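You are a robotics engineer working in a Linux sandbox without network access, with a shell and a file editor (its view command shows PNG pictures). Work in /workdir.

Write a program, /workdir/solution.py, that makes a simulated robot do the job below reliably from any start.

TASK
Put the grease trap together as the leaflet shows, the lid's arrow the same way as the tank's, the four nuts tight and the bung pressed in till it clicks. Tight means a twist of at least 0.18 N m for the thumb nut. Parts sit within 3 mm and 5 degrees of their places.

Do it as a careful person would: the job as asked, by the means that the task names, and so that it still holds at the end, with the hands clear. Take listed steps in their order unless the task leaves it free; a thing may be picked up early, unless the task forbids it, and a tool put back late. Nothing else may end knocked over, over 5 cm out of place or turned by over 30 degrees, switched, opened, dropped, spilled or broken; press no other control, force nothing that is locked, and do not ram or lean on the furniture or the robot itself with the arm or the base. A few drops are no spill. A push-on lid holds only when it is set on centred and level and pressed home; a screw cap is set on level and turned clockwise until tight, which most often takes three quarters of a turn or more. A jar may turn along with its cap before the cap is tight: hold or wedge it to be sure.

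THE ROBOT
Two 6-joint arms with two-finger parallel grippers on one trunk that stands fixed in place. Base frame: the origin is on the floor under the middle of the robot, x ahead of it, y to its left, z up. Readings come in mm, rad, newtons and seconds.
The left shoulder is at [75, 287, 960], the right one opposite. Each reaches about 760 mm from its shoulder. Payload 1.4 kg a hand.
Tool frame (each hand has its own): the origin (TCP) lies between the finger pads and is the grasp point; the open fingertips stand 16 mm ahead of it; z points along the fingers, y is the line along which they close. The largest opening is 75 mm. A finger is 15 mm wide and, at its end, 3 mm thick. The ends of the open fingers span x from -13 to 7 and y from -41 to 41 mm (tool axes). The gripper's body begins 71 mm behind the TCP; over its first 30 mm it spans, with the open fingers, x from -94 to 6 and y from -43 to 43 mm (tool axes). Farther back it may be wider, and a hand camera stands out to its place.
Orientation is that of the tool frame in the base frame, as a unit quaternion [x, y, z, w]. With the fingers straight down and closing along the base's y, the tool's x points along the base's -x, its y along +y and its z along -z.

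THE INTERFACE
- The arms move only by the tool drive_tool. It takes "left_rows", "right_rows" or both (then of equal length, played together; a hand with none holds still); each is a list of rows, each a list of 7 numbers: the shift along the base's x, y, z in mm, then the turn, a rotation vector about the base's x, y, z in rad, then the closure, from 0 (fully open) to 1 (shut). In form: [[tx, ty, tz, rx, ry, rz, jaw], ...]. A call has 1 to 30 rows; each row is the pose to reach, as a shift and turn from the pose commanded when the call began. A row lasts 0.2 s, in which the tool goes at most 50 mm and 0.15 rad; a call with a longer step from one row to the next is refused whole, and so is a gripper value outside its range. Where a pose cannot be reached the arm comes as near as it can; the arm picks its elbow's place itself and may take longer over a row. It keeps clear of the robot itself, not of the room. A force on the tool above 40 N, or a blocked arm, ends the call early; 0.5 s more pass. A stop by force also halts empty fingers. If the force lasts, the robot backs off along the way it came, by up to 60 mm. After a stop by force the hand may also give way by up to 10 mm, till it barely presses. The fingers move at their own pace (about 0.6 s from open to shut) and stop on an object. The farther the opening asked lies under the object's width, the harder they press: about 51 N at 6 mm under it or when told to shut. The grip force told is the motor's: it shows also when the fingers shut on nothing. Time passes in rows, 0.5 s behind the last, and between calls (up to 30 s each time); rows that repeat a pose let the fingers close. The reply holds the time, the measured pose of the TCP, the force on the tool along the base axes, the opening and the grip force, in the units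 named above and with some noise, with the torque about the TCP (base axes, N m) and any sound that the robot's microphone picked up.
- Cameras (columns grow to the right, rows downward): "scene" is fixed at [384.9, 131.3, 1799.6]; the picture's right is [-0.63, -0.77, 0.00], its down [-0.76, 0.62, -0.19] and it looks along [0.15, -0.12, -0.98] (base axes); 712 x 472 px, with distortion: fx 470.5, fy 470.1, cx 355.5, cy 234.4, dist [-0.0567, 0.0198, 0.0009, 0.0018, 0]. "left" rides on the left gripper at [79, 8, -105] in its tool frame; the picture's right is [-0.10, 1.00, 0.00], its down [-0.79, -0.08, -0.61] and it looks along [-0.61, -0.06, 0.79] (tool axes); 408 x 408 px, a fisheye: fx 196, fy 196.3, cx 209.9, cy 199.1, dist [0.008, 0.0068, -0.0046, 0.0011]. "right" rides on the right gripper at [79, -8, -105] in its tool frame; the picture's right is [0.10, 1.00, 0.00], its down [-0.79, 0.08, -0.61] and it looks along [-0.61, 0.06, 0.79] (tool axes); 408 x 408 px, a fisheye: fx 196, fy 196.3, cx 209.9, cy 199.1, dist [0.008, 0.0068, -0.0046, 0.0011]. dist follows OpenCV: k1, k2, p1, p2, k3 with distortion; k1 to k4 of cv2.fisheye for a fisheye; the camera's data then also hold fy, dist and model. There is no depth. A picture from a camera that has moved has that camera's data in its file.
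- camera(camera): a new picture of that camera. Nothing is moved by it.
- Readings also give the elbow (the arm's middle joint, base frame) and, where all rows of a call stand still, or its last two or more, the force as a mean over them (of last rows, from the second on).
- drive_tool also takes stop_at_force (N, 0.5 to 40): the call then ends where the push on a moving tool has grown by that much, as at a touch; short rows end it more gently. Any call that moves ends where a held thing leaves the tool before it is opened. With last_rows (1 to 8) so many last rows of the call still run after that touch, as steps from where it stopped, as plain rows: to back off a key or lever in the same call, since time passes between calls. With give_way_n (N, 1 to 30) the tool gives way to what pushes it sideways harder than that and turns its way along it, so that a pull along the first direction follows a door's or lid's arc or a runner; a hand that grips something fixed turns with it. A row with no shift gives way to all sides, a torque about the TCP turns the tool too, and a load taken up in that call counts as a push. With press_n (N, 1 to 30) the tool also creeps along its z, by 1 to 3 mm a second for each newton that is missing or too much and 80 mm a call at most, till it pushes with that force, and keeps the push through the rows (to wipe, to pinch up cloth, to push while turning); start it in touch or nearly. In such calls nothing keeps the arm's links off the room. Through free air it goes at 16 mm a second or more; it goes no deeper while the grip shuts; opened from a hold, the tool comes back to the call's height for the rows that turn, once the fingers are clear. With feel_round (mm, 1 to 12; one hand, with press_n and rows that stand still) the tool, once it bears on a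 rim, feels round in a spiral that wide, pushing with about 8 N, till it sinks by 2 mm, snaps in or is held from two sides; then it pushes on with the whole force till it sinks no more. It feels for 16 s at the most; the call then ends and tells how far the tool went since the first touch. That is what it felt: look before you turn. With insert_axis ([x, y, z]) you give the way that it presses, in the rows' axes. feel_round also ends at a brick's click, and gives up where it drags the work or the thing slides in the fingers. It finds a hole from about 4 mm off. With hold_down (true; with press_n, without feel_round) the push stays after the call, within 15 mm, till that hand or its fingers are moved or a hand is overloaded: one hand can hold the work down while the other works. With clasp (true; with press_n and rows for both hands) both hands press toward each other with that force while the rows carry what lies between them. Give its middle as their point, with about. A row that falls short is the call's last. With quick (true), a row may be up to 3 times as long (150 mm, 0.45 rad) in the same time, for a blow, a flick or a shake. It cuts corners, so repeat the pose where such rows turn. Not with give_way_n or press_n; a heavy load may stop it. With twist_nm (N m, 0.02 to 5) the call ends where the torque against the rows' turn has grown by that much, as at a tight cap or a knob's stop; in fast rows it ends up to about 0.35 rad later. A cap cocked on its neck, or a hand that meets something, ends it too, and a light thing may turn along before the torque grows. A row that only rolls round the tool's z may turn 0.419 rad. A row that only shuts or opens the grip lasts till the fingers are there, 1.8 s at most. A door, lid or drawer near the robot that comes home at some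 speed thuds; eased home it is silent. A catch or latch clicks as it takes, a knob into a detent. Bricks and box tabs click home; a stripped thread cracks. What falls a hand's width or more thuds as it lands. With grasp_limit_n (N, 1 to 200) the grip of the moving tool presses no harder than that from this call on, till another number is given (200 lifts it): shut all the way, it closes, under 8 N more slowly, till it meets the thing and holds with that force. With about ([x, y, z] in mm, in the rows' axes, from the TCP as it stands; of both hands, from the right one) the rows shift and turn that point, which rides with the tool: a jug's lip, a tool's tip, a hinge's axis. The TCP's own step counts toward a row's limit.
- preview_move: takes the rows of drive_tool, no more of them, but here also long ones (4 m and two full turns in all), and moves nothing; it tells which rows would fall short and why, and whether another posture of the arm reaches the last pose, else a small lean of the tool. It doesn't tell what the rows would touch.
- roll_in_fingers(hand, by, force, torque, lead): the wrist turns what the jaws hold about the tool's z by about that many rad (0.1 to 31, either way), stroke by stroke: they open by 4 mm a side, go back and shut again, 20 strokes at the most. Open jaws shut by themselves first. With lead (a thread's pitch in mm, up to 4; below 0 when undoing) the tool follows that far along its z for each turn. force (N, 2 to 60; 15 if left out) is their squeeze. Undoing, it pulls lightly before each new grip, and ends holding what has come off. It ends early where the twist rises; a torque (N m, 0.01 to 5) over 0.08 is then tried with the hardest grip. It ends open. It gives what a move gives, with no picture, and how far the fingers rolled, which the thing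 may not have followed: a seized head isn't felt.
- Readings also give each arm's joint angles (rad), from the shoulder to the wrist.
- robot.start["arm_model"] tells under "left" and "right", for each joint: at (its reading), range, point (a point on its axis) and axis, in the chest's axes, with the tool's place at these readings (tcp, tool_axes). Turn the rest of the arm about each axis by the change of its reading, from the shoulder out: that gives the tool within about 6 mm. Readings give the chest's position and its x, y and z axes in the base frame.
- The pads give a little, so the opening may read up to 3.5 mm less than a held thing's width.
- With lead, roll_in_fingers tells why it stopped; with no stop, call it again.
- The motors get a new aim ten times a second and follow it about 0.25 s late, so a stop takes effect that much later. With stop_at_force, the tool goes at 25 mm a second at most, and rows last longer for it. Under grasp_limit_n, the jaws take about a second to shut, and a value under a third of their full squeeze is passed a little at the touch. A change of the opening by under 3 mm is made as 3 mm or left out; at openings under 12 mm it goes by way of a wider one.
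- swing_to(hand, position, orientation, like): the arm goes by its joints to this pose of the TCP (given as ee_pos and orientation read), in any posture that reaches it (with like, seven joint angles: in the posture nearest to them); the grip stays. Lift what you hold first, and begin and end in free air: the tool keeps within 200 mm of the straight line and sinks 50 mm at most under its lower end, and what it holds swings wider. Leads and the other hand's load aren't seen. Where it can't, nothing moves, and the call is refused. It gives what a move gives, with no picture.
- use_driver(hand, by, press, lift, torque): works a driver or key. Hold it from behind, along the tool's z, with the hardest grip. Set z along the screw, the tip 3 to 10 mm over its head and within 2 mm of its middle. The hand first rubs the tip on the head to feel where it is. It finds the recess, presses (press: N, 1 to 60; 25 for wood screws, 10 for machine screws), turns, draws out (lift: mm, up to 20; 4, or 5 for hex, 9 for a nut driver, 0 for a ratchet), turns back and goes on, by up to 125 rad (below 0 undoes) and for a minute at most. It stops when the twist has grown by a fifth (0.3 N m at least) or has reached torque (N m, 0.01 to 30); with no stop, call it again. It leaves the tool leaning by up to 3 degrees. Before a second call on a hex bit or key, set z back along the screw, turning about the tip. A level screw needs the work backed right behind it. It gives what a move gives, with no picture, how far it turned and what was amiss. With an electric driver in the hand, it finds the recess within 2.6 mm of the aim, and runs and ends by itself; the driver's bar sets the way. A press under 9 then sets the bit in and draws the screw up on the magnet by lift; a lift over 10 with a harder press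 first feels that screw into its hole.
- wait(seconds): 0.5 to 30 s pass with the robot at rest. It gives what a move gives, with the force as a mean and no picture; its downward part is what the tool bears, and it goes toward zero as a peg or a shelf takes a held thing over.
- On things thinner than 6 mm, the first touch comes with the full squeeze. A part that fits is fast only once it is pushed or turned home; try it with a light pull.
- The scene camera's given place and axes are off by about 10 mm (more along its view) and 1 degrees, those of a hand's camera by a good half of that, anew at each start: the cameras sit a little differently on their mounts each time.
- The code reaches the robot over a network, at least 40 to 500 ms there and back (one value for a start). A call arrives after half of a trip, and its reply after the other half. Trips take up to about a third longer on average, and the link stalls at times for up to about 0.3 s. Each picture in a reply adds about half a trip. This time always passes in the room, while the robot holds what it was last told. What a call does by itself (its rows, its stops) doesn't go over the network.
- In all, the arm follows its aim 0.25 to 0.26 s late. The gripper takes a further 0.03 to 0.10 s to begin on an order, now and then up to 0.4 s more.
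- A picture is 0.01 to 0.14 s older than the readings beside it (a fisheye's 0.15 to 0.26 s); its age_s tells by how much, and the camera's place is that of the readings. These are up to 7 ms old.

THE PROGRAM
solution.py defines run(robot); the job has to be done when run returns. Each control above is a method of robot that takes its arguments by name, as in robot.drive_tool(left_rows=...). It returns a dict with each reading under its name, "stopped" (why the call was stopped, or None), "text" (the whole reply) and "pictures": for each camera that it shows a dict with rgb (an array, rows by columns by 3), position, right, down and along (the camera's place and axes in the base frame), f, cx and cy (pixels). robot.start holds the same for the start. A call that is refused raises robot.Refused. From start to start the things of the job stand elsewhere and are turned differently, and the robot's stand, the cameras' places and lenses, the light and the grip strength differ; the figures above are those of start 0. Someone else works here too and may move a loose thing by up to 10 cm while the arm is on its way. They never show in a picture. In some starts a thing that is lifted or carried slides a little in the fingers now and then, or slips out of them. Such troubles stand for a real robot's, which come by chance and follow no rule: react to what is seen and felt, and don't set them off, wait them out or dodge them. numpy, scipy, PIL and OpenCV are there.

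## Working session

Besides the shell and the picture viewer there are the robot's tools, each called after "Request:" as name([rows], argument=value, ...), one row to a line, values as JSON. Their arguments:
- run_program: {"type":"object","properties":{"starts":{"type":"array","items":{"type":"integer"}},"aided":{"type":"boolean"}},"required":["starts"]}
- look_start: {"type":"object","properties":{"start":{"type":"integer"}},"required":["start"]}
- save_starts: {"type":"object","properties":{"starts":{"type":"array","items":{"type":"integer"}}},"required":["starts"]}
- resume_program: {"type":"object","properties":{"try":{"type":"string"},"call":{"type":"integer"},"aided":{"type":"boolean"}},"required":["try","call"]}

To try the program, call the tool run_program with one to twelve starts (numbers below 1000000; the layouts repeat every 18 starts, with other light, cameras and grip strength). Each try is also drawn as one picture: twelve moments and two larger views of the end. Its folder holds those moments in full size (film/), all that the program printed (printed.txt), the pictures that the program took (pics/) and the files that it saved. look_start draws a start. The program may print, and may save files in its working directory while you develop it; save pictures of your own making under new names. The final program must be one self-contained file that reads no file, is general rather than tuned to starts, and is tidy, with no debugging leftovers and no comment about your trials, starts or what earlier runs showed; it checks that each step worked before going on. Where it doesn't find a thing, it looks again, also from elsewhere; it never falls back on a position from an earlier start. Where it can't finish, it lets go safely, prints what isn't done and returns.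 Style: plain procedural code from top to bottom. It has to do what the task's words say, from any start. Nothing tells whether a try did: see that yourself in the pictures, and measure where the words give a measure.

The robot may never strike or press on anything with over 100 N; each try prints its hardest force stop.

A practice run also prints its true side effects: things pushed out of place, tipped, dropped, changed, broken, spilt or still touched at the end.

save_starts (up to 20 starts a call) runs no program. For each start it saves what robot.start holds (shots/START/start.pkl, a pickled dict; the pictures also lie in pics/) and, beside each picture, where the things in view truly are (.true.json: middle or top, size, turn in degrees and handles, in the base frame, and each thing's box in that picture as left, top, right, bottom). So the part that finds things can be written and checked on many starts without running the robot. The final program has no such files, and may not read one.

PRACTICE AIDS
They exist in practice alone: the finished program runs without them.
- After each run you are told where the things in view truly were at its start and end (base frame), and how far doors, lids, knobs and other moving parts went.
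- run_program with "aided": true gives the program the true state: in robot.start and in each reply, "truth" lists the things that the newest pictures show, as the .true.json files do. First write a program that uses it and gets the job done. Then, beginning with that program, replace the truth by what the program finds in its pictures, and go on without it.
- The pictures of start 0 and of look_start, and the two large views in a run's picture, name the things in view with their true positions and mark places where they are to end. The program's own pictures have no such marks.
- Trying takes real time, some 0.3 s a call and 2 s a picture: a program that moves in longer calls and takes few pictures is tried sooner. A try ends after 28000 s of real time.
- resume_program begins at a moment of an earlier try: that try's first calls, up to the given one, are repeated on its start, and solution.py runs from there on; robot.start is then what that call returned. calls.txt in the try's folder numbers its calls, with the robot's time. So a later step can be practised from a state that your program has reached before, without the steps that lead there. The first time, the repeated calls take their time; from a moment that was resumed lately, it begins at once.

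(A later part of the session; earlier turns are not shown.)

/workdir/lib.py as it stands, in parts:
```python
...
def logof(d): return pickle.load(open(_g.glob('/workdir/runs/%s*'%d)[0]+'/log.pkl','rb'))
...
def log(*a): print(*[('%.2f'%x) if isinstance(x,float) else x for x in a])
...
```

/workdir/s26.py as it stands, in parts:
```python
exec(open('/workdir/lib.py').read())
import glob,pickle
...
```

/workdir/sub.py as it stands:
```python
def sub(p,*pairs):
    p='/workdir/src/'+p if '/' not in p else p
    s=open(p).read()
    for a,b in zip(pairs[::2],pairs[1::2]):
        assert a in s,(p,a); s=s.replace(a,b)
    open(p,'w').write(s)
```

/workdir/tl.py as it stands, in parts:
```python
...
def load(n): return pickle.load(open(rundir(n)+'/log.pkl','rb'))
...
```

```bash
cd /workdir && cat src/f_motion.py src/g_survey.py
```

```text
# ---------------------------------------------------------------- room for the hand

def solid_table(name):
    solids = SHAPES[name]["solids"]
    corners = SHAPES[name]["edges"][:, :3]
    return (np.vstack(solids), np.cumsum([0] + [len(s) for s in solids[:-1]]),
            corners.min(0) - (40, 40, 60), corners.max(0) + 60)


SOLID_TABLES = {name: solid_table(name) for name in SHAPES}
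TABLE_BELOW_BOARD = 12


def obstacles(*skip):
    """The things that stand about, each with the pose that takes the base frame into its own."""
    return {name: inverse(where(name)) for name in S.parent if name not in skip and S.parent[name] not in HANDS}


def distance(points, scene):
    """How near the points come to the things of a scene or to the table; 40 stands for far."""
    nearest = min(40, points[:, 2].min() - S.table)
    for name, to_own in scene.items():
        planes, first, low, high = SOLID_TABLES[name]
        own = apply(to_own, points)
        own = own[((own > low) & (own < high)).all(1)]
        if len(own):
            depth = np.maximum.reduceat(own @ planes[:, :3].T + planes[:, 3], first, axis=1)
            nearest = min(nearest, depth.min())
    return nearest


def fingers_at(opening):
    one = FINGER_POINTS + (0, opening / 2, 0)
    return np.vstack([one, one * (1, -1, 1)])


def hand_points(hand):
    """Points on the hand and on what it holds, in the tool's frame."""
    name = held_by(hand)
    load = [apply(local_pose(name), SHAPES[name]["edges"][::3, :3])] if name else []
    return np.vstack([fingers_at(S.opening[hand]), BODY_POINTS, *load])


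def reach_margin(hand, tool):
    """Positive if the arm reaches the pose with room to spare; roughly in mm."""
    q, stretch = true_joints(hand, tool)
    q = q - S.x[SLOTS[hand, "offset"]]
    wrist = apply(tool, (-44, 0, -166.3)) - shoulder(hand)
    return min(505 - stretch, stretch - 130, 200 * (np.minimum(q - JOINT_LOW, JOINT_HIGH - q).min() - .07),
               np.hypot(wrist[0], wrist[1]) - 130)


def leaned_into_reach(hand, tool):
    """The pose itself, or else the pose leaned about the TCP as little as the arm needs."""
    across = np.cross(unit((tool[:3, 3] - shoulder(hand)) * (1, 1, 0)), UP)
    for degrees in sorted(np.arange(-60, 61, 1.5), key=abs):
        leaned = pose(tool[:3, 3], nudge(np.r_[0, 0, 0, across * degrees * DEG])[:3, :3] @ tool[:3, :3])
        if reach_margin(hand, leaned) >= -4:
            return leaned
    raise Trouble(f"the {hand} arm does not reach {tool[:3, 3].round()}")


def raised(tool, height):
    return pose(height * UP) @ tool


# ---------------------------------------------------------------- moving

def wanted_joints(hand, tool):
    """The readings that the joints will have when the tool truly is at the pose."""
    q = true_joints(hand, tool)[0]
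    return q - joint_error(hand, q - S.x[SLOTS[hand, "offset"]], S.x, 0)


def closure(opening):
    return float(np.clip(1 - opening / FULL_OPENING, 0, 1))


def drive(hand, commands, jaws=None, **options):
    """Sends one row for each commanded set of joint angles, and more where the steps are too long."""
    jaws = [S.jaw[hand]] * len(commands) if jaws is None else jaws
    steps, last, pace = [], arm_joints(hand, S.aim[hand])[0], 3 if options.get("quick") else 1
    for q, jaw in zip(commands, jaws):
        q = np.clip(q, JOINT_LOW + (.01, .01, .3, .01, .01, .01), JOINT_HIGH - .01)
        gap = between(arm_chain(hand, last)[0], arm_chain(hand, q)[0])
        size = max(np.linalg.norm(gap[:3]) / 44, np.linalg.norm(gap[3:]) / .135, abs(q - last).max() / .25)
        count = int(size / pace) + 1
        steps += [(arm_chain(hand, last + (q - last) * k / count)[0], jaw) for k in range(1, count + 1)]
        last = q
    while steps:
        start, rows = S.aim[hand], []
        while steps and len(rows) < 30 and np.linalg.norm(between(start, steps[0][0])[3:]) < 2.8:
            aim, jaw = steps.pop(0)
            shift, turn = aim[:3, 3] - start[:3, 3], turn_vector(aim[:3, :3] @ start[:3, :3].T)
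            rows.append([float(v) for v in (*shift, *turn, jaw)])
        try:
            reply = S.robot.drive_tool(**{hand + "_rows": rows}, **options)
        except S.robot.Refused as refusal:
            raise Trouble(f"a move was refused: {refusal}")
        S.aim[hand], S.jaw[hand] = aim, jaw
        take_reply(reply)
        if reply["stopped"]:
            S.aim[hand] = arm_chain(hand, S.q[hand])[0]
            raise Trouble(f"the {hand} arm was stopped: {reply['stopped']}")


def lead(hand, q, force=None, at=None):
    """How far the command must lie beyond the joints q to bear the load and push with a force (N)."""
    torque = -load_torque(hand, q)
    if force is not None:
        torque = torque + arm_jacobian(hand, q, at)[:3].T @ force / 1000
    return torque / STIFFNESS


def line(start, end, step):
    """Poses from start (left out) to end, with steps of at most `step` mm at the fingers or the wrist."""
    shift, turn = end[:3, 3] - start[:3, 3], turn_vector(end[:3, :3] @ start[:3, :3].T)
    count = int(max(np.linalg.norm(shift), 300 * np.linalg.norm(turn)) / step) + 1
    return [pose(start[:3, 3] + shift * f, nudge(np.r_[0, 0, 0, turn * f])[:3, :3] @ start[:3, :3])
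            for f in np.arange(1, count + 1) / count]


def commands_along(hand, poses, start=None):
    """Joint commands that lead each joint by its friction in the way that it is going."""
    q = S.q[hand] if start is None else start
    drag = np.clip(trailing(hand) / FRICTION, -1, 1) * (start is None)
    commands = []
    for tool in poses:
        q, before = wanted_joints(hand, tool), q
        drag = np.clip(drag + (q - before) / .003, -1, 1)
        commands.append(q + lead(hand, q) + (.9 * FRICTION - S.x[SLOTS[hand, "backlash"]]) * drag)
    return commands


def move(hand, tool, step=20, opening=None):
    """Goes straight to a pose, easing in at the end."""
    if opening is not None:
        S.jaw[hand] = closure(opening)
    poses = line(where(hand), tool, step)
    if len(poses) > 1:
        poses[-1:] = line(poses[-2], tool, step * .55)
    drive(hand, commands_along(hand, poses))


def miss(hand, tool, point=(0, 0, 0)):
    """How far a point of the tool is from where the pose would have it: level, in height, in angle."""
    now = where(hand)
    gap = apply(tool, point) - apply(now, point)
    return np.hypot(gap[0], gap[1]), abs(gap[2]), np.linalg.norm(between(now, tool)[3:])


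def settle(hand, tool, level=1., height=2., angle=.02, point=(0, 0, 0), tries=4):
    """Corrects the joints, against their friction, till a point of the tool is near enough to its aim."""
    for _ in range(tries):
        if (np.array(miss(hand, tool, point)) <= (level, height, angle)).all():
            return True
        q, now = S.q[hand], where(hand)
        trust = 1 / np.array([level, level, height, angle, angle, angle])
        gap = np.r_[apply(tool, point) - apply(now, point), turn_vector(tool[:3, :3] @ now[:3, :3].T)] * trust
        J = arm_jacobian(hand, q, apply(now, point)) * trust[:, None]
        need = np.linalg.solve(J.T @ J + np.diag(1 / np.array([.02, .012, .012, .03, .03, .03]) ** 2), J.T @ gap)
        way = np.sign(need)
        lag, slack = trailing(hand), S.x[SLOTS[hand, "backlash"]] * (S.way[hand] - way)
        drag = np.where(abs(need) > .001, way * np.clip(way * lag, .8 * FRICTION, 2.5 * FRICTION) + slack, .8 * lag)
        drive(hand, [q + need + lead(hand, q) + drag])
    return bool((np.array(miss(hand, tool, point)) <= (level, height, angle)).all())


def arc(hand, start, end, step):
    """Poses from start to end that swing round the arm's base."""
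    centre = shoulder(hand) * (1, 1, 0)
    a, b = (heading(M[:3, 3] - centre) for M in (start, end))
    flat = [pose(R=rot_z(-angle)) @ pose(-centre) @ M for angle, M in ((a, start), (b, end))]
    rolls = [SIDE[hand] * arm_joints(hand, M)[0][5] for M in (start, end)]
    flat = [M @ pose(R=rot_z(roll)) for M, roll in zip(flat, rolls)]
    span = max(np.linalg.norm(end[:3, 3] - start[:3, 3]), 300 * np.linalg.norm(between(start, end)[3:]),
               300 * abs(rolls[1] - rolls[0]))
    count, turn = int(span / step) + 1, between(*flat)[3:]
    return [pose(centre, rot_z(a + f * (b - a)))
            @ pose(flat[0][:3, 3] * (1 - f) + flat[1][:3, 3] * f, flat[0][:3, :3])
            @ nudge(np.r_[0, 0, 0, turn * f]) @ pose(R=rot_z(-rolls[0] * (1 - f) - rolls[1] * f))
            for f in np.arange(1, count + 1) / count]


def travel(hand, tool, opening=None, step=30):
    """Goes to a pose by the lowest way, up, across and down, that leaves room around hand and load."""
    start, scene, points = where(hand), obstacles(), hand_points(hand)
    if opening is not None:
        points = np.vstack([points, fingers_at(opening)])
    for rise in range(0, 261, 20):
        top = min(start[2, 3], tool[2, 3]) + rise
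        a, b = (raised(M, max(top - M[2, 3], 0)) for M in (start, tool))
        across = [leaned_into_reach(hand, M) for M in arc(hand, a, b, step)]
        room = [distance(apply(M, points), scene) for M in across]
        ends = [distance(apply(M, points), scene) - 3 for M in (start, tool)]
        gone = [np.array([np.linalg.norm(between(end, M) * (1, 1, 1, 150, 150, 150)) for M in across])
                for end in (a, b)]
        if (room >= np.minimum(28, np.minimum(ends[0] + .4 * gone[0], ends[1] + .4 * gone[1]))).all():
            break
    else:
        raise Trouble(f"no free way for the {hand} hand")
    up = line(start, a, step * .7) if a[2, 3] > start[2, 3] + 1 else []
    down = line(b, tool, step * .7) if b[2, 3] > tool[2, 3] + 1 else []
    poses = [leaned_into_reach(hand, M) for M in up] + across + [leaned_into_reach(hand, M) for M in down]
    if len(poses) > 1:
        poses[-1:] = line(poses[-2], poses[-1], step * .4)
    jaws = [S.jaw[hand] if opening is None or k < len(up) else closure(opening) for k in range(len(poses))]
    drive(hand, commands_along(hand, poses), jaws)


def set_jaws(hand, opening, force=None):
    """Opens or shuts the fingers where the hand stands."""
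    options = {} if force is None else {"grasp_limit_n": force}
    drive(hand, [arm_joints(hand, S.aim[hand])[0]] * 2, [closure(opening)] * 2, **options)


# ---------------------------------------------------------------- finding the kit

def begin(robot):
    S.robot, S.x, S.cov = robot, np.zeros(6 * len(SLOTS)), np.zeros((6 * len(SLOTS),) * 2)
    S.q, S.way, S.opening, S.aim, S.read, S.mount, S.parent = {}, {}, {}, {}, {}, {}, {}
    S.finger_looks, S.working, S.oriented = {hand: 0 for hand in HANDS}, None, []
    S.source, S.drawn_from, S.nut_on = {}, {}, {}
    take_reply(robot.start)
    S.jaw = {hand: closure(S.opening[hand]) for hand in HANDS}
    pictures = {camera: {**picture, "camera": camera} for camera, picture in robot.start["pictures"].items()}
    S.base = {"scene": camera_pose(pictures["scene"])}
    reset_slot("scene", (8, 8, 15, .015, .015, .015))
    for hand in HANDS:
        for what, sigma in ARM_SIGMA.items():
            reset_slot((hand, what), sigma)
        S.x[SLOTS[hand, "backlash"]] = -.001
        S.base[hand] = S.mount[hand] = inverse(S.aim[hand]) @ camera_pose(pictures[hand])
        see_fingers(pictures[hand])
    return pictures["scene"]


def colour_maps(picture):
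    """How red, orange, yellow and blue each pixel is, from 0 to 1, whatever the light."""
    r, g, b = np.moveaxis(np.log(cv2.GaussianBlur(picture["rgb"], (0, 0), .7).astype(np.float32) + 12), 2, 0)
    warm, cool = r - g - np.median(r - g), g - b - np.median(g - b)
    maps = {RED: (warm - 1.3 * abs(cool) - .15) / .25, ORANGE: np.minimum(warm - .15, cool - .25) / .15,
            YELLOW: (cool - 1.5 * abs(warm - .1) - .3) / .25, BLUE: np.minimum(-warm - .1, -cool - .15) / .15}
    return {colour: np.clip(m, 0, 1) for colour, m in maps.items()}


def kit_shape(places):
    return joined(SHAPES["board"], *[placed(M, SHAPES[name]) for name, M in places.items()])


def see_kit(picture):
    """Gets a camera's bearings from the board and all that stands on it, taken as one shape."""
    to_board = inverse(where("board"))
    places = {name: to_board @ where(name) for name in BOARD_PLACE if S.parent[name] not in HANDS}
    return see(picture, "board", kit_shape(places), skip=["board", *places], least=.6)


def board_guesses(picture, height):
    """Poses of the board that put the coloured parts on the picture's coloured patches, best first."""
    maps, to_camera, cell = colour_maps(picture), inverse(camera_at("scene")), 5
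    x, y = np.meshgrid(np.arange(-100, 1200, cell), np.arange(-1000, 1000, cell), indexing="ij")
    spots = [(RED, nut, (0, 0, 16)) for nut in NUTS] + [
        (ORANGE, "bung", (0, 0, 16)), (YELLOW, "lid", (-40, -45, 6)), (YELLOW, "lid", (40, -45, 6)),
        (YELLOW, "weir", (0, 0, 60)), (BLUE, "baffle", (0, -35, 75)), (BLUE, "baffle", (0, 35, 75))]
    layers = []
    for colour, name, point in spots:
        spot = apply(BOARD_PLACE[name], point)
        uv = project(picture, apply(to_camera, np.stack([x, y, np.full(x.shape, height + spot[2])], -1)))
        layer = cv2.remap(cv2.dilate(maps[colour], np.ones((3, 3))), uv.astype(np.float32), None, cv2.INTER_LINEAR)
        layers.append((spot, cv2.GaussianBlur(layer, (0, 0), 1.2)))
    guesses = []
    for yaw in np.arange(0, 360, 2) * DEG:
        total = 0
        for spot, layer in layers:
            shift = rot_z(yaw) @ spot / cell
            total = total + cv2.warpAffine(layer, np.array([[1, 0, -shift[1]], [0, 1, -shift[0]]]), layer.shape[::-1])
        k = np.argmax(total)
        guesses.append((total.flat[k], pose((x.flat[k], y.flat[k], height), rot_z(yaw))))
    best = []
    for score, M in sorted(guesses, key=lambda guess: -guess[0]):
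        if all(np.linalg.norm(between(M, other) * (1, 1, 1, 0, 0, 300)) > 60 for other in best):
            best.append(M)
    return best[:3]


def find_board(picture):
    """Finds the board with its parts in a picture of the scene camera."""
    kit, sigma, fits = kit_shape(BOARD_PLACE), (12, 12, 20, .1 * DEG, .1 * DEG, 2.5 * DEG), []
    for guess in board_guesses(picture, 750):
        put("board", None, guess, sigma)
        fit = try_fit(picture, "board", kit)[0]
        fits += [(fit["score"], guess)] if fit else []
    if not fits:
        return False
    put("board", None, max(fits, key=lambda fit: fit[0])[1], sigma)
    if not see(picture, "board", kit, least=.5):
        return False
    for name, place in BOARD_PLACE.items():
        put(name, "board", where("board") @ place)
    S.table = where("board")[2, 3] - TABLE_BELOW_BOARD
    return True



# ---------------------------------------------------------------- finding a thing that is not where it was

ROUND = ["pipe", "bung", *NUTS]
GOOD_MATCH = .7


def ground(point):
    """The height of the board, or else of the table, under a point."""
    x, y, _ = apply(inverse(where("board")), point)
    on_board = abs(x) < 360 and abs(y) < 140
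    return apply(where("board"), (x, y, 0 if on_board else -TABLE_BELOW_BOARD))[2]


def edge_layer(picture, x, y, z):
    """The picture's colour gradients as they would lie on a level plane."""
    X = apply(inverse(camera_at(picture["camera"])), np.stack([x, y, np.full(x.shape, z)], -1))
    uv = project(picture, X)
    flat = cv2.remap(picture["rgb"], uv.astype(np.float32), None, cv2.INTER_LINEAR).astype(np.float32)
    inside = in_picture(picture, X, uv)[..., None]
    return [cv2.Sobel(flat, -1, *order) / 8 * inside for order in ((0, 1), (1, 0))]


def edge_response(layer, angle, colour):
    """Where the layer has an edge that faces the given way, from 0 to 1."""
    c, s = np.cos(angle), np.sin(angle)
    across, along = c * layer[0] + s * layer[1], c * layer[1] - s * layer[0]
    e = np.maximum(-across @ colour, 0) if any(colour) else np.linalg.norm(across, axis=2)
    e = np.maximum(e - np.linalg.norm(along, axis=2), 0).astype(np.float32)
    return cv2.dilate(e * e / (e * e + 5 ** 2), np.ones((3, 3)))


def scan(picture, name, radius):
    """Upright poses round the last known place that put the thing's upper edges on edges of the picture."""
    edges = SHAPES[name]["edges"]
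    edges = edges[edges[:, 8] > .9]
    edges = edges[::len(edges) // 90 + 1]
    centre, size, cell = where(name)[:3, 3], np.hypot(edges[:, 0], edges[:, 1]).max(), 2
    inner, border = int(radius / cell), int(size / cell) + 2
    x, y = centre[:2, None, None] + cell * np.mgrid[-inner - border:inner + border, -inner - border:inner + border]
    turns = heading(where(name)[:3, 0]) + (np.zeros(1) if name in ROUND else np.arange(-90 * DEG, 90 * DEG, 5 / size))
    guesses = []
    for height in {round(ground(centre + (*corner, 0))) for corner in circle(radius, sides=8)} | {round(ground(centre))}:
        layers, responses = {z: edge_layer(picture, x, y, height + z) for z in set(edges[:, 2].round())}, {}
        best, best_turn = np.zeros((2, 2 * inner, 2 * inner))
        for turn in turns:
            total = 0
            for e in placed(pose(R=rot_z(turn)), shape([edges]))["edges"]:
                key = round(e[2]), round(heading(e[9:12]) / (15 * DEG)) % 24, tuple(e[16:19])
                if key not in responses:
                    responses[key] = edge_response(layers[key[0]], key[1] * 15 * DEG, key[2])
                i, j = border + np.rint(e[:2] / cell).astype(int)
                total = total + responses[key][i:i + 2 * inner, j:j + 2 * inner]
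            best_turn[total > best], best = turn, np.maximum(best, total)
        best = cv2.GaussianBlur(best, (0, 0), .7)
        for i, j in np.argwhere((best == cv2.dilate(best, np.ones((7, 7)))) & (best > .3 * len(edges))):
            spot = (x[i + border, j + border], y[i + border, j + border], height)
            guesses.append((best[i, j], pose(spot, rot_z(best_turn[i, j]))))
    scene, points = obstacles(name, *riders(name)), edges[:, :3] * (1, 1, .7)
    guesses = [M for _, M in sorted(guesses, key=lambda guess: -guess[0])[:40] if abs(ground(M[:3, 3]) - M[2, 3]) < 4]
    return [M for M in guesses if distance(apply(M, points), scene) > 3][:6]


def riders(name):
    return [other for other, parent in S.parent.items() if parent == name]


def search(picture, name, radius, rival=None):
    """Searches a picture for a thing round its last known place, and notes it where it fits better than the rival."""
    least, lowest = (max(GOOD_MATCH, rival["match"] + .1), rival["score"]) if rival else (GOOD_MATCH, 0)
    known, sigma, trials = (S.parent[name], S.base[name], S.x.copy(), S.cov.copy()), (3, 3, .7, .005, .005, .04), []
    for guess in [] if name in SLOT_X else scan(picture, name, radius):
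        put(name, "board", guess, sigma)
        fit = try_fit(picture, name)[0]
        log("  guess", name, guess[:3, 3], heading(guess[:3, 0]) / DEG, *((fit["count"], float(fit["match"]), float(fit["score"])) if fit else ()))  #dev
        if fit and fit["match"] > least and fit["score"] > lowest and fit["count"] > 11:
            trials.append((fit["score"], guess))
        S.parent[name], S.base[name], S.x, S.cov = known[0], known[1], known[2].copy(), known[3].copy()
    if trials:
        put(name, "board", max(trials, key=lambda trial: trial[0])[1], sigma)
        see(picture, name)
    return bool(trials)


def find(picture, name):
    """Like see, but a thing that fits poorly where it was is searched for round there."""
    fit = try_fit(picture, name)[0]
    if (not fit or fit["match"] < GOOD_MATCH) and S.parent[name] == "board" and search(picture, name, 130, fit):
        return True
    return see(picture, name)


def seek(hand, name):
    """Looks for a thing from above, from several places, and last with the scene camera."""
    centre = where(name)[:3, 3] * (1, 1, 0) + (S.table + 270) * UP
    bearing = heading(centre - shoulder(hand))
    for shift, turn in [((-40, 0), 0), ((-60, 90), -.5), ((-60, -90), .5), ((-160, 0), 0), (None, 0)]:
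        if shift is None:
            park(hand)
            picture = snapshot("scene")
        else:
            spot = centre + rot_z(bearing) @ (*shift, 0)
            outward = (spot - shoulder(hand)) * (1, 1, 0)
            spot += unit(outward) * (np.clip(np.linalg.norm(outward), 250, 560) - np.linalg.norm(outward))
            travel(hand, leaned_into_reach(hand, pose(spot, tool_axes(bearing + turn, 30 * DEG))))
            picture = snapshot(hand)
        see_kit(picture)
        if name != "tank":
            find(picture, "tank")
        if see(picture, name, least=GOOD_MATCH - .1 * (name in SLOT_X)) or search(picture, name, 160 if shift else 300):
            return
    raise Trouble(f"the {name} is not to be seen")
```

```bash
cd /workdir && cat build.py lg.sh lib.py show.py; cat dev/full.py dev/stop.py; ls dev; cat dev/x2.py
```

```text
"""build.py final | build.py dev/x.py [run call]"""
import sys,glob,base64,zlib
src=''.join(open(f).read() for f in sorted(glob.glob('/workdir/src/[a-z]_*.py')))
if sys.argv[1]=='final':
    src=''.join(l for l in src.splitlines(True) if not l.rstrip().endswith('#dev'))
else:
    src+=open('/workdir/dev/wrap.py').read()+open(sys.argv[1]).read()
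    if len(sys.argv)>2:
        d=glob.glob('/workdir/runs/%s*'%sys.argv[2])[0];print(d)
        src+='\nRESUME=(%d,%r)\n'%(int(sys.argv[3]),base64.b64encode(zlib.compress(open(d+'/ck_%s.pkl'%sys.argv[3],'rb').read())).decode())
    src+='\nrun=_dev_run(run)\n'
open('/workdir/solution.py','w').write(src);compile(src,'s','exec')
#!/bin/bash
# lg.sh run from to [pattern-to-drop]
awk -v a=$2 -v b=$3 '{n=substr($1,2)+0} n>=a && n<=b' $(ls -d /workdir/runs/$1 /workdir/runs/$1* 2>/dev/null | head -1)/dev.txt | grep -v "${4:-  see}" | sed 's/np.float64//g; s/array//g; s/  */ /g' | cut -c1-${W:-210}
import glob as _g, sys as _s
for _f in sorted(_g.glob('/workdir/src/[a-y]_*.py')): exec(compile(open(_f).read(),_f,'exec'))
from tl import load,sheet,rundir
def draw(pic,items,s=2,gamma=.75,crop=None):
    im=cv2.resize((255*(pic['rgb']/255.)**gamma).astype(np.uint8),None,fx=s,fy=s,interpolation=cv2.INTER_CUBIC)
    for uv,col in items:
        for i,p in enumerate(uv):
            c=col if isinstance(col,tuple) else ((0,255,0) if col[i]>.5 else (255,0,0))
            cv2.circle(im,tuple(int(v*16) for v in (p+.5)*s-.5),10 if s<4 else 16,c,-1,cv2.LINE_AA,4)
    if crop: im=im[crop[1]*s:(crop[1]+crop[3])*s,crop[0]*s:(crop[0]+crop[2])*s]
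    return im
def truth_pose(l,name,k=0,z=752.):
    t=[t for t in l['truth'] if name in t['name']][k]
    return pose(t['centre'][:2]+[z],rot_z(t['yaw']*DEG))
def adj(M):
    R,p=M[:3,:3],M[:3,3];A=np.zeros((6,6));A[:3,:3]=A[3:,3:]=R;A[:3,3:]=np.cross(p,R.T).T;return A
def ortho(pic,M,o,ex,ey,w,h,s):
    a,b=np.meshgrid(np.arange(0,w,1/s),np.arange(0,h,1/s))
    P=np.array(o)+a[...,None]*np.array(ex)+b[...,None]*np.array(ey)
    uv=project(pic,apply(M,P)).astype(np.float32)
    return cv2.remap(pic['rgb'],uv[...,0],uv[...,1],cv2.INTER_CUBIC)
import pickle
from tl import plot
def logof(d): return pickle.load(open(_g.glob('/workdir/runs/%s*'%d)[0]+'/log.pkl','rb'))
def restore(p):
    for k,v in pickle.loads(pickle.dumps(p['state'])).items(): setattr(S,k,v)
    pic=dict(p['pic']);pic['rgb']=cv2.imdecode(p['png'],1);pic['camera']=p['cam'];return pic
class _Fake:
    def __init__(s,n): s.start=pickle.load(open('/workdir/shots/%d/start.pkl'%n,'rb'))
LAY=pickle.load(open('/workdir/lay.pkl','rb'))
def ideal(n):
    global see_fingers
    f=see_fingers;see_fingers=lambda p:None
    begin(_Fake(n));see_fingers=f
    put('board',None,LAY[n]@inverse(BOARD_PLACE['tank']))
    for name,place in BOARD_PLACE.items(): put(name,'board',where('board')@place)
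    S.table=740
def log(*a): print(*[('%.2f'%x) if isinstance(x,float) else x for x in a])
def tell(*a): pass
"""show.py run n1 n2 ... [crop=x,y,w,h] [s=2] [raw=1]"""
from lib import *
import sys
L=logof(sys.argv[1]);ns=[int(a) for a in sys.argv[2:] if '=' not in a];o=dict(a.split('=') for a in sys.argv[2:] if '=' in a)
crop=eval(o['crop']) if 'crop' in o else None;s=int(o.get('s',1 if crop is None else 3));ims=[];lab=[]
for p in L['pics']:
    if p['n'] in ns or not ns:
        pic=restore(p);ims.append(draw(pic,[] if 'raw' in o else [(f['uv'],f['matches']) for f in p['fits'] if 'uv' in f],s,crop=crop));lab.append(p['n'])
sheet(ims,int(o.get('cols',min(len(ims),max(1,1700//ims[0].shape[1])))),labels=lab)
DEV['troubles']=3
DEV['troubles']=2;DEV['stop']='weir'
b1.py
common.py
full.py
l1.py
l2.py
n1.py
n2.py
n3.py
n4.py
n5.py
n6.py
p1.py
stop.py
t1.py
wrap.py
x1.py
x2.py
def main(robot):
    pic=begin(robot); find_board(pic)
    use('right')
    travel('left',pose((330,200,1060),tool_axes(-60*DEG,40*DEG)))
    for b in (0,45,-45):
        travel('right',pose((410,-130,960),tool_axes(b*DEG,0)),30)
        travel('left',pose((350,20,1045),tool_axes(-90*DEG,52*DEG)))
        snapshot('left'); snapshot('scene')
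        travel('left',pose((330,120,1060),tool_axes(-80*DEG,45*DEG)))
    travel('right',pose((450,-130,960),tool_axes(0,45*DEG)),30)
    travel('left',pose((340,20,990),tool_axes(-90*DEG,52*DEG)))
    snapshot('left'); snapshot('scene')
run=main
```

```bash
cd /workdir && cat dev/wrap.py; cat sub.py; ls runs | tail -20; ./lg.sh 033_start1/ 0 60
```

```text
# ================================================================ development harness (not in the final program)
import pickle as _pk, time as _time, copy as _copy, traceback as _tb, base64 as _b64, zlib as _zl
np.set_printoptions(precision=1, suppress=True, linewidth=220)
DEV = dict(n=0, truth=None, pics=[], calls=[], t0=_time.time())
def _state(): return _copy.deepcopy({k: v for k, v in vars(S).items() if not k.startswith('__') and k not in ('robot', 'picture', 'reply')})
class _Proxy:
    def __init__(s, r): s.r = r; s.start = r.start; s.Refused = r.Refused
    def __getattr__(s, name):
        f = getattr(s.r, name)
        def call(**k):
            out = f(**k); DEV['n'] += 1
            if out.get('truth') and name == 'camera': DEV['truth'] = out['truth']
            if name == 'camera':
                DEV['pics'].append(dict(n=DEV['n'], cam=k['camera'], pic={a: b for a, b in out['pictures'][k['camera']].items() if a != 'rgb'}, png=cv2.imencode('.png', out['pictures'][k['camera']]['rgb'])[1], state=_state(), truth=out.get('truth'), fits=[], note=DEV.get('note')))
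            else:
                DEV['calls'].append(dict(n=DEV['n'], name=name, k=k, out={a: b for a, b in out.items() if a not in ('pictures', 'truth')}, note=DEV.get('note')))
                for l in out['text'].split('\n'):
                    if not any(l.startswith(p) for p in ('time_s', 'left_', 'right_', 'chest', 'left joints allow', 'right joints allow')) and l.strip(): log('!!', l[:260])
            return out
        return call
_lines = []
def log(*a):
    s = '[%d] ' % DEV['n'] + ' '.join(('%.2f' % x) if isinstance(x, float) else str(x) for x in a); _lines.append(s)
    open('dev.txt', 'a').write(s + '\n')
_tf0 = try_fit
def try_fit(picture, name, *a, **k):
    fit, seen, H = _tf0(picture, name, *a, **k)
    if DEV['pics']: DEV['pics'][-1]['fits'].append(dict(name=name, seen=seen, **({k: fit[k] for k in ('pose', 'match', 'count', 'matches', 'information', 'score')} | {'uv': fit['samples']['uv']} if fit else {})))
    return fit, seen, H
_see0 = see
def see(picture, name, *a, **k):
    before = inverse(camera_at(picture['camera'])) @ where(name)
    r = _see0(picture, name, *a, **k)
    f = DEV['pics'][-1]['fits'][-1] if DEV['pics'] and DEV['pics'][-1]['fits'] else {}
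    log('  see', picture['camera'], name, r, *((f['count'], float(f['match'])) if 'count' in f else ()), between(before, inverse(camera_at(picture['camera'])) @ where(name)) * [1, 1, 1, 57.3, 57.3, 57.3])
    return r
_TN = dict(tank='tank', screen='screen', baffle='baffle', weir='weir', strainer='strainer', pipe='pipe', lid='lid', bung='bung', nut='nut')
_HH = dict(tank=66, screen=45, baffle=46, weir=36, strainer=46, pipe=40, lid=16, bung=12.5, nut=9)
def truth_of(name):
    key = name.split()[0]; c = [t for t in DEV['truth'] or [] if key in t['name'] and 'leaflet' not in t['name']]
    if not c: return None
    p = apply(where(name), (0, 0, _HH[key]))
    return min(c, key=lambda t: np.linalg.norm(np.array(t['centre']) - p))
def tell(name):
    """truth and belief, both in the tank's frame"""
    t, k = truth_of(name), truth_of('tank') or DEV.get('tank')
    if t is None or k is None: return log('  truth', name, 'not shown')
    DEV['tank'] = k; W = pose(k['centre'][:2] + [752], rot_z(k['yaw'] * DEG)); M = inverse(where('tank')) @ where(name)
    log('  truth', name, apply(inverse(W), t['centre']) - (0, 0, _HH[name.split()[0]]), 'yaw', t['yaw'] - k['yaw'], 'tilt', t['tilt'], '| belief', apply(M, (0, 0, _HH[name.split()[0]])) - (0, 0, _HH[name.split()[0]]), 'yaw %.1f tilt %.1f' % (heading(M[:3, 0]) / DEG, np.arccos(min(M[2, 2], 1)) / DEG))
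def checkpoint(label):
    DEV['note'] = label; log('== ' + label, 't=%.0f real=%.0f' % (S.reply['time_s'], _time.time() - DEV['t0']))
    _pk.dump(_state(), open('ck_%d.pkl' % DEV['n'], 'wb'))
RESUME = None
def resumed(robot):
    if RESUME is None: return False
    for k, v in _pk.loads(_zl.decompress(_b64.b64decode(RESUME[1]))).items(): setattr(S, k, v)
    S.robot = robot; DEV['n'] = RESUME[0]; take_reply(robot.wait(seconds=.5)); return True
def _dev_run(main):
    def run(robot):
        robot = _Proxy(robot); DEV['truth'] = robot.start.get('truth')
        try: main(robot)
        except BaseException as e:
            log('EXC', _tb.format_exc()[-1500:]); print('EXC', repr(e))
        log('end real=%.0f' % (_time.time() - DEV['t0']))
        _pk.dump(dict(pics=DEV['pics'], calls=DEV['calls']), open('log.pkl', 'wb'))
    return run
def rd(hand): 
    r=S.reply;return 'F',np.array(r[hand+'_contact_force']),'T',np.array(r[hand+'_wrist_torque'])*100,'open',r[hand+'_opening'],'grip',r[hand+'_finger_force'],'lag',trailing(hand)*1e3
def rel(name,to='tank'):
    M=inverse(where(to))@where(name);return M[:3,3],'tilt',np.arctan2(M[:2,2],M[2,2])/DEG
_att0=attempt
def attempt(what,*a):
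    S.step=what; r=_att0(what,*a)
    if DEV.get('stop')==what: raise SystemExit
    return r
_ck0=checkpoint
def checkpoint(label):
    S.done=label.startswith('done '); _ck0(label)
    DEV['nt']=DEV.get('nt',0)+label.startswith('trouble')
    if DEV.get('stop')==label or DEV['nt']>=DEV.get('troubles',99): raise SystemExit
def resumed_at(robot,steps):
    if not resumed(robot): return 0
    return [s[0] for s in steps].index(S.step)+S.done
_begin0=begin
def begin(robot): return _begin0(robot) if RESUME is None else None
def sub(p,*pairs):
    p='/workdir/src/'+p if '/' not in p else p
    s=open(p).read()
    for a,b in zip(pairs[::2],pairs[1::2]):
        assert a in s,(p,a); s=s.replace(a,b)
    open(p,'w').write(s)
019_start11
020_start11
021_start11
022_start11
023_start11
024_start11
025_start11
026_start11
027_start14
027_start6
028_start14
028_start6
029_start14
029_start6
030_start1
030_start14
031_start14
032_start11
033_start1
033_start14
[0] == done finding the kit t=0 real=3
[0] far 0 445.31
[0] == done bringing the tank within reach t=0 real=3
[0] plan screen -5.00 left lean 0.0 [ 0. -42. 75.] 72.00 take reach/room 26 10.70 short 24 leave reach/room [37, 78] -1.30
[4] plan screen -5.20 left lean 0.0 [ 0. -42. 75.] 72.00 take reach/room 29 11.10 short 24 leave reach/room [25, 69] -1.30
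[6] crept 1.87
[10] truth screen [289.5 24.9 0. ] yaw 0.00 tilt 0 | belief [290.7 23.6 0.5] yaw 0.3 tilt 0.1
[12] closing in [-0.2 0.8 -1.2 0.1 -0.2 0.2] F [-3.8 1.1 2.1] T [ 4. -3. 4.] open 25.80 grip 0.00 lag [-5.5 16.5 5.5 0.8 -9.6 -0.7]
[16] closing in [ 0.6 -0.7 0.3 0.3 -0. -0. ] F [ 2.5 -2.1 -2. ] T [-1. 3. -1.] open 25.80 grip 0.00 lag [ -3.1 -19. -3.2 5.5 6.3 2.8]
[16] closed in [ 0.6 -0.7 0.3 0.3 -0. -0. ]
[16] == round screen t=30 real=24
[17] shut F [ 2. -0.8 0.8] T [-4. -2. -4.] open 2.40 grip 52.60 lag [ -3.2 -18.7 -2.9 3.8 6.3 1.8]
[18] lifted 0.00 21.46 [4.2 0.5 1.8 0.1 0. 0.1] F [ 2.6 0. -3.2] T [0. 0. 3.] open 2.40 grip 51.60 lag [ 0.7 -17.6 -24.2 27.4 -5.3 6.6]
[20] load screen (113, (0.85), (32.4), ([0.1, 0.3, 0. , 0.1, 0. , 0. ])) (113, (0.85), (32.4), ([0.1, 0.3, 0. , 0.1, 0. , 0. ]))
[20] truth screen [293.1 20. 32. ] yaw 0.00 tilt 0 | belief [293.4 19. 33.8] yaw -0.1 tilt 0.2
[20] == took screen t=36 real=29
[23] load screen (117, (0.81), (22.7), ([ 0.2, -1. , -1.4, -0.7, -0.1, 0.3])) (116, (0.81), (24.5), ([ 0.2, -0.8, -1.8, -0.8, -0. , 0.3]))
[23] truth screen [-37.4 -7. 137. ] yaw 0.00 tilt 2 | belief [-36.6 -3. 142.3] yaw -0.3 tilt 5.5
[25] load screen (114, (0.73), (13.9), ([ 0.4, -0.2, 0.8, -0.6, -0.2, 0.3])) (114, (0.8), (23.4), ([ 0.4, -0.1, -4.2, -0.2, -0.2, 0.3]))
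[25] truth screen [-35.3 -6.3 119. ] yaw 0.00 tilt 2 | belief [-35.8 -2.9 123.6] yaw -0.3 tilt 5.7
[30] load screen (113, (0.74), (15.5), ([ 0.3, -0.3, 0.7, -0.6, -0.1, 0.2])) (125, (0.76), (24.2), ([ 0.6, 0.7, -7.2, 0.5, -0.3, 0.2]))
[30] SLID
[30] truth screen [-34.6 -5.6 121. ] yaw 0.00 tilt 3 | belief [-34.5 -0.8 119.3] yaw -0.0 tilt 6.7
[34] load screen (124, (0.75), (23.9), ([ 0.4, 0.5, 0.5, 0.2, -0.1, 0. ])) (132, (0.71), (23.3), ([ 0.3, 0.4, -4.8, 0.3, -0.1, -0. ]))
[34] truth screen [-33.1 -6.9 126. ] yaw 0.00 tilt 3 | belief [-33.9 -2.5 124.3] yaw -0.2 tilt 6.6
[38] load screen (125, (0.73), (23.1), ([ 0.4, 0.4, 0.5, 0.1, -0.1, 0. ])) (127, (0.74), (23.5), ([ 0.4, 0.2, 0.2, 0.1, -0.1, -0. ]))
[38] truth screen [-35.3 -4.9 127. ] yaw 0.00 tilt 2 | belief [-35.4 -0.9 125.3] yaw -0.1 tilt 6.3
[44] load screen (97, (0.8), (22.0), ([-0. , 0.2, 0.1, 0.1, -0. , 0.3])) (99, (0.8), (22.4), ([-0.1, 0.1, 0.3, 0. , 0. , 0.3]))
[44] truth screen [-34. 2.2 105. ] yaw 2.00 tilt 2 | belief [-33.1 6.8 102.8] yaw 1.1 tilt 3.2
[44] in slot [ 4.5 -51.1 82.1 1.9 68.8 87.6] F [-3.3 -2.6 8.8] T [-18. 36. 5.] open 2.50 grip 51.80 lag [ -5.2 33.1 25.5 17.5 -33.9 4.8]
[44] TROUBLE screen the screen does not enter its slot
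[44] == trouble screen t=72 real=59
[48] load screen (125, (0.82), (26.4), ([ 0.3, 0.1, 1.3, -0.3, -0.1, 0.1])) (122, (0.82), (30.4), ([ 0.3, -0. , 1.8, -0.2, -0.1, 0.1]))
[48] truth screen [-36.7 -6.3 149. ] yaw 0.00 tilt 1 | belief [-36.9 -0.4 147.1] yaw 0.2 tilt 6.0
[50] load screen (124, (0.72), (21.8), ([ 0.2, 0.3, -0.1, 0.2, -0.1, 0.1])) (130, (0.77), (26.3), ([ 0.3, 0.6, -3.1, 0.4, -0.1, 0.1]))
[50] truth screen [-36.7 -6.3 123. ] yaw 0.00 tilt 1 | belief [-37.2 -1.8 121.7] yaw 0.2 tilt 5.5
[54] load screen (125, (0.72), (21.8), ([ 0.5, 0.1, 0.3, -0.2, -0.1, 0.1])) (130, (0.74), (23.1), ([ 0.5, 0.3, -2.7, 0.2, -0.2, 0. ]))
[54] truth screen [-35.3 -6.3 128. ] yaw 0.00 tilt 1 | belief [-35.2 -1.4 126.3] yaw -0.0 tilt 6.3
[60] load screen (105, (0.76), (18.9), ([-0.2, -0. , -0. , -0. , -0. , 0.4])) (109, (0.76), (19.5), ([-0.2, -0. , -0.2, -0. , 0. , 0.4]))
[60] truth screen [-31.1 -0.5 109. ] yaw 2.00 tilt 3 | belief [-30.8 4.9 107.7] yaw 1.1 tilt 4.1
[60] in slot [ 6.8 -52.1 86.1 4.4 67.6 93.6] F [-12.1 -8. 11.2] T [-1. 29. 12.] open 2.50 grip 52.00 lag [-22.2 40.9 23. 27. -52.5 10.1]
[60] TROUBLE screen the screen does not enter its slot
[60] == trouble screen t=96 real=82
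[60] EXC Traceback (most recent call last):
 File "solution.py", line 1825, in attempt
 step(argument)
 ~~~~^^^^^^^^^^
 File "solution.py", line 1565, in fit_plate
 raise Trouble(f"the {name} does not enter its slot")
<run_path>.Trouble: the screen does not enter its slot

During handling of the above exception, another exception occurred:

Traceback (most recent call last):
 File "solution.py", line 1928, in run
 try: main(robot)
 ~~~~^^^^^^^
 File "solution.py", line 1861, in run
 while steps and attempt(*steps[0]):
 ~~~~~~~^^^^^^^^^^^
 File "solution.py", line 1940, in attempt
 S.step=what; r=_att0(what,*a)
 ~~~~~^^^^^^^^^
 File "solution.py", line 1831, in attempt
 checkpoint("trouble " + what) #dev
 ~~~~~~~~~~^^^^^^^^^^^^^^^^^^^
 File "solution.py", line 1947, in checkpoint
 if DEV.get('stop')==label or DEV['nt']>=DEV.get('troubles',99): raise SystemExit
 ^^^^^^^^^^^^^^^^
SystemExit

[60] end real=82
```

```bash
cd /workdir && python3 - <<'E'
from sub import sub
sub('/workdir/lib.py',"def logof(d): return pickle.load(open(_g.glob('/workdir/runs/%s*'%d)[0]+'/log.pkl','rb'))","def logof(d): return pickle.load(open(sorted(_g.glob('/workdir/runs/%s*'%d))[0]+'/log.pkl','rb'))")
sub('/workdir/build.py',"d=glob.glob('/workdir/runs/%s*'%sys.argv[2])[0]","d=sorted(glob.glob('/workdir/runs/%s*'%sys.argv[2]))[0]")
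E
python3 show.py 033_start1 20 23 25 38 s=2 cols=2
```

```text
(no output)
```

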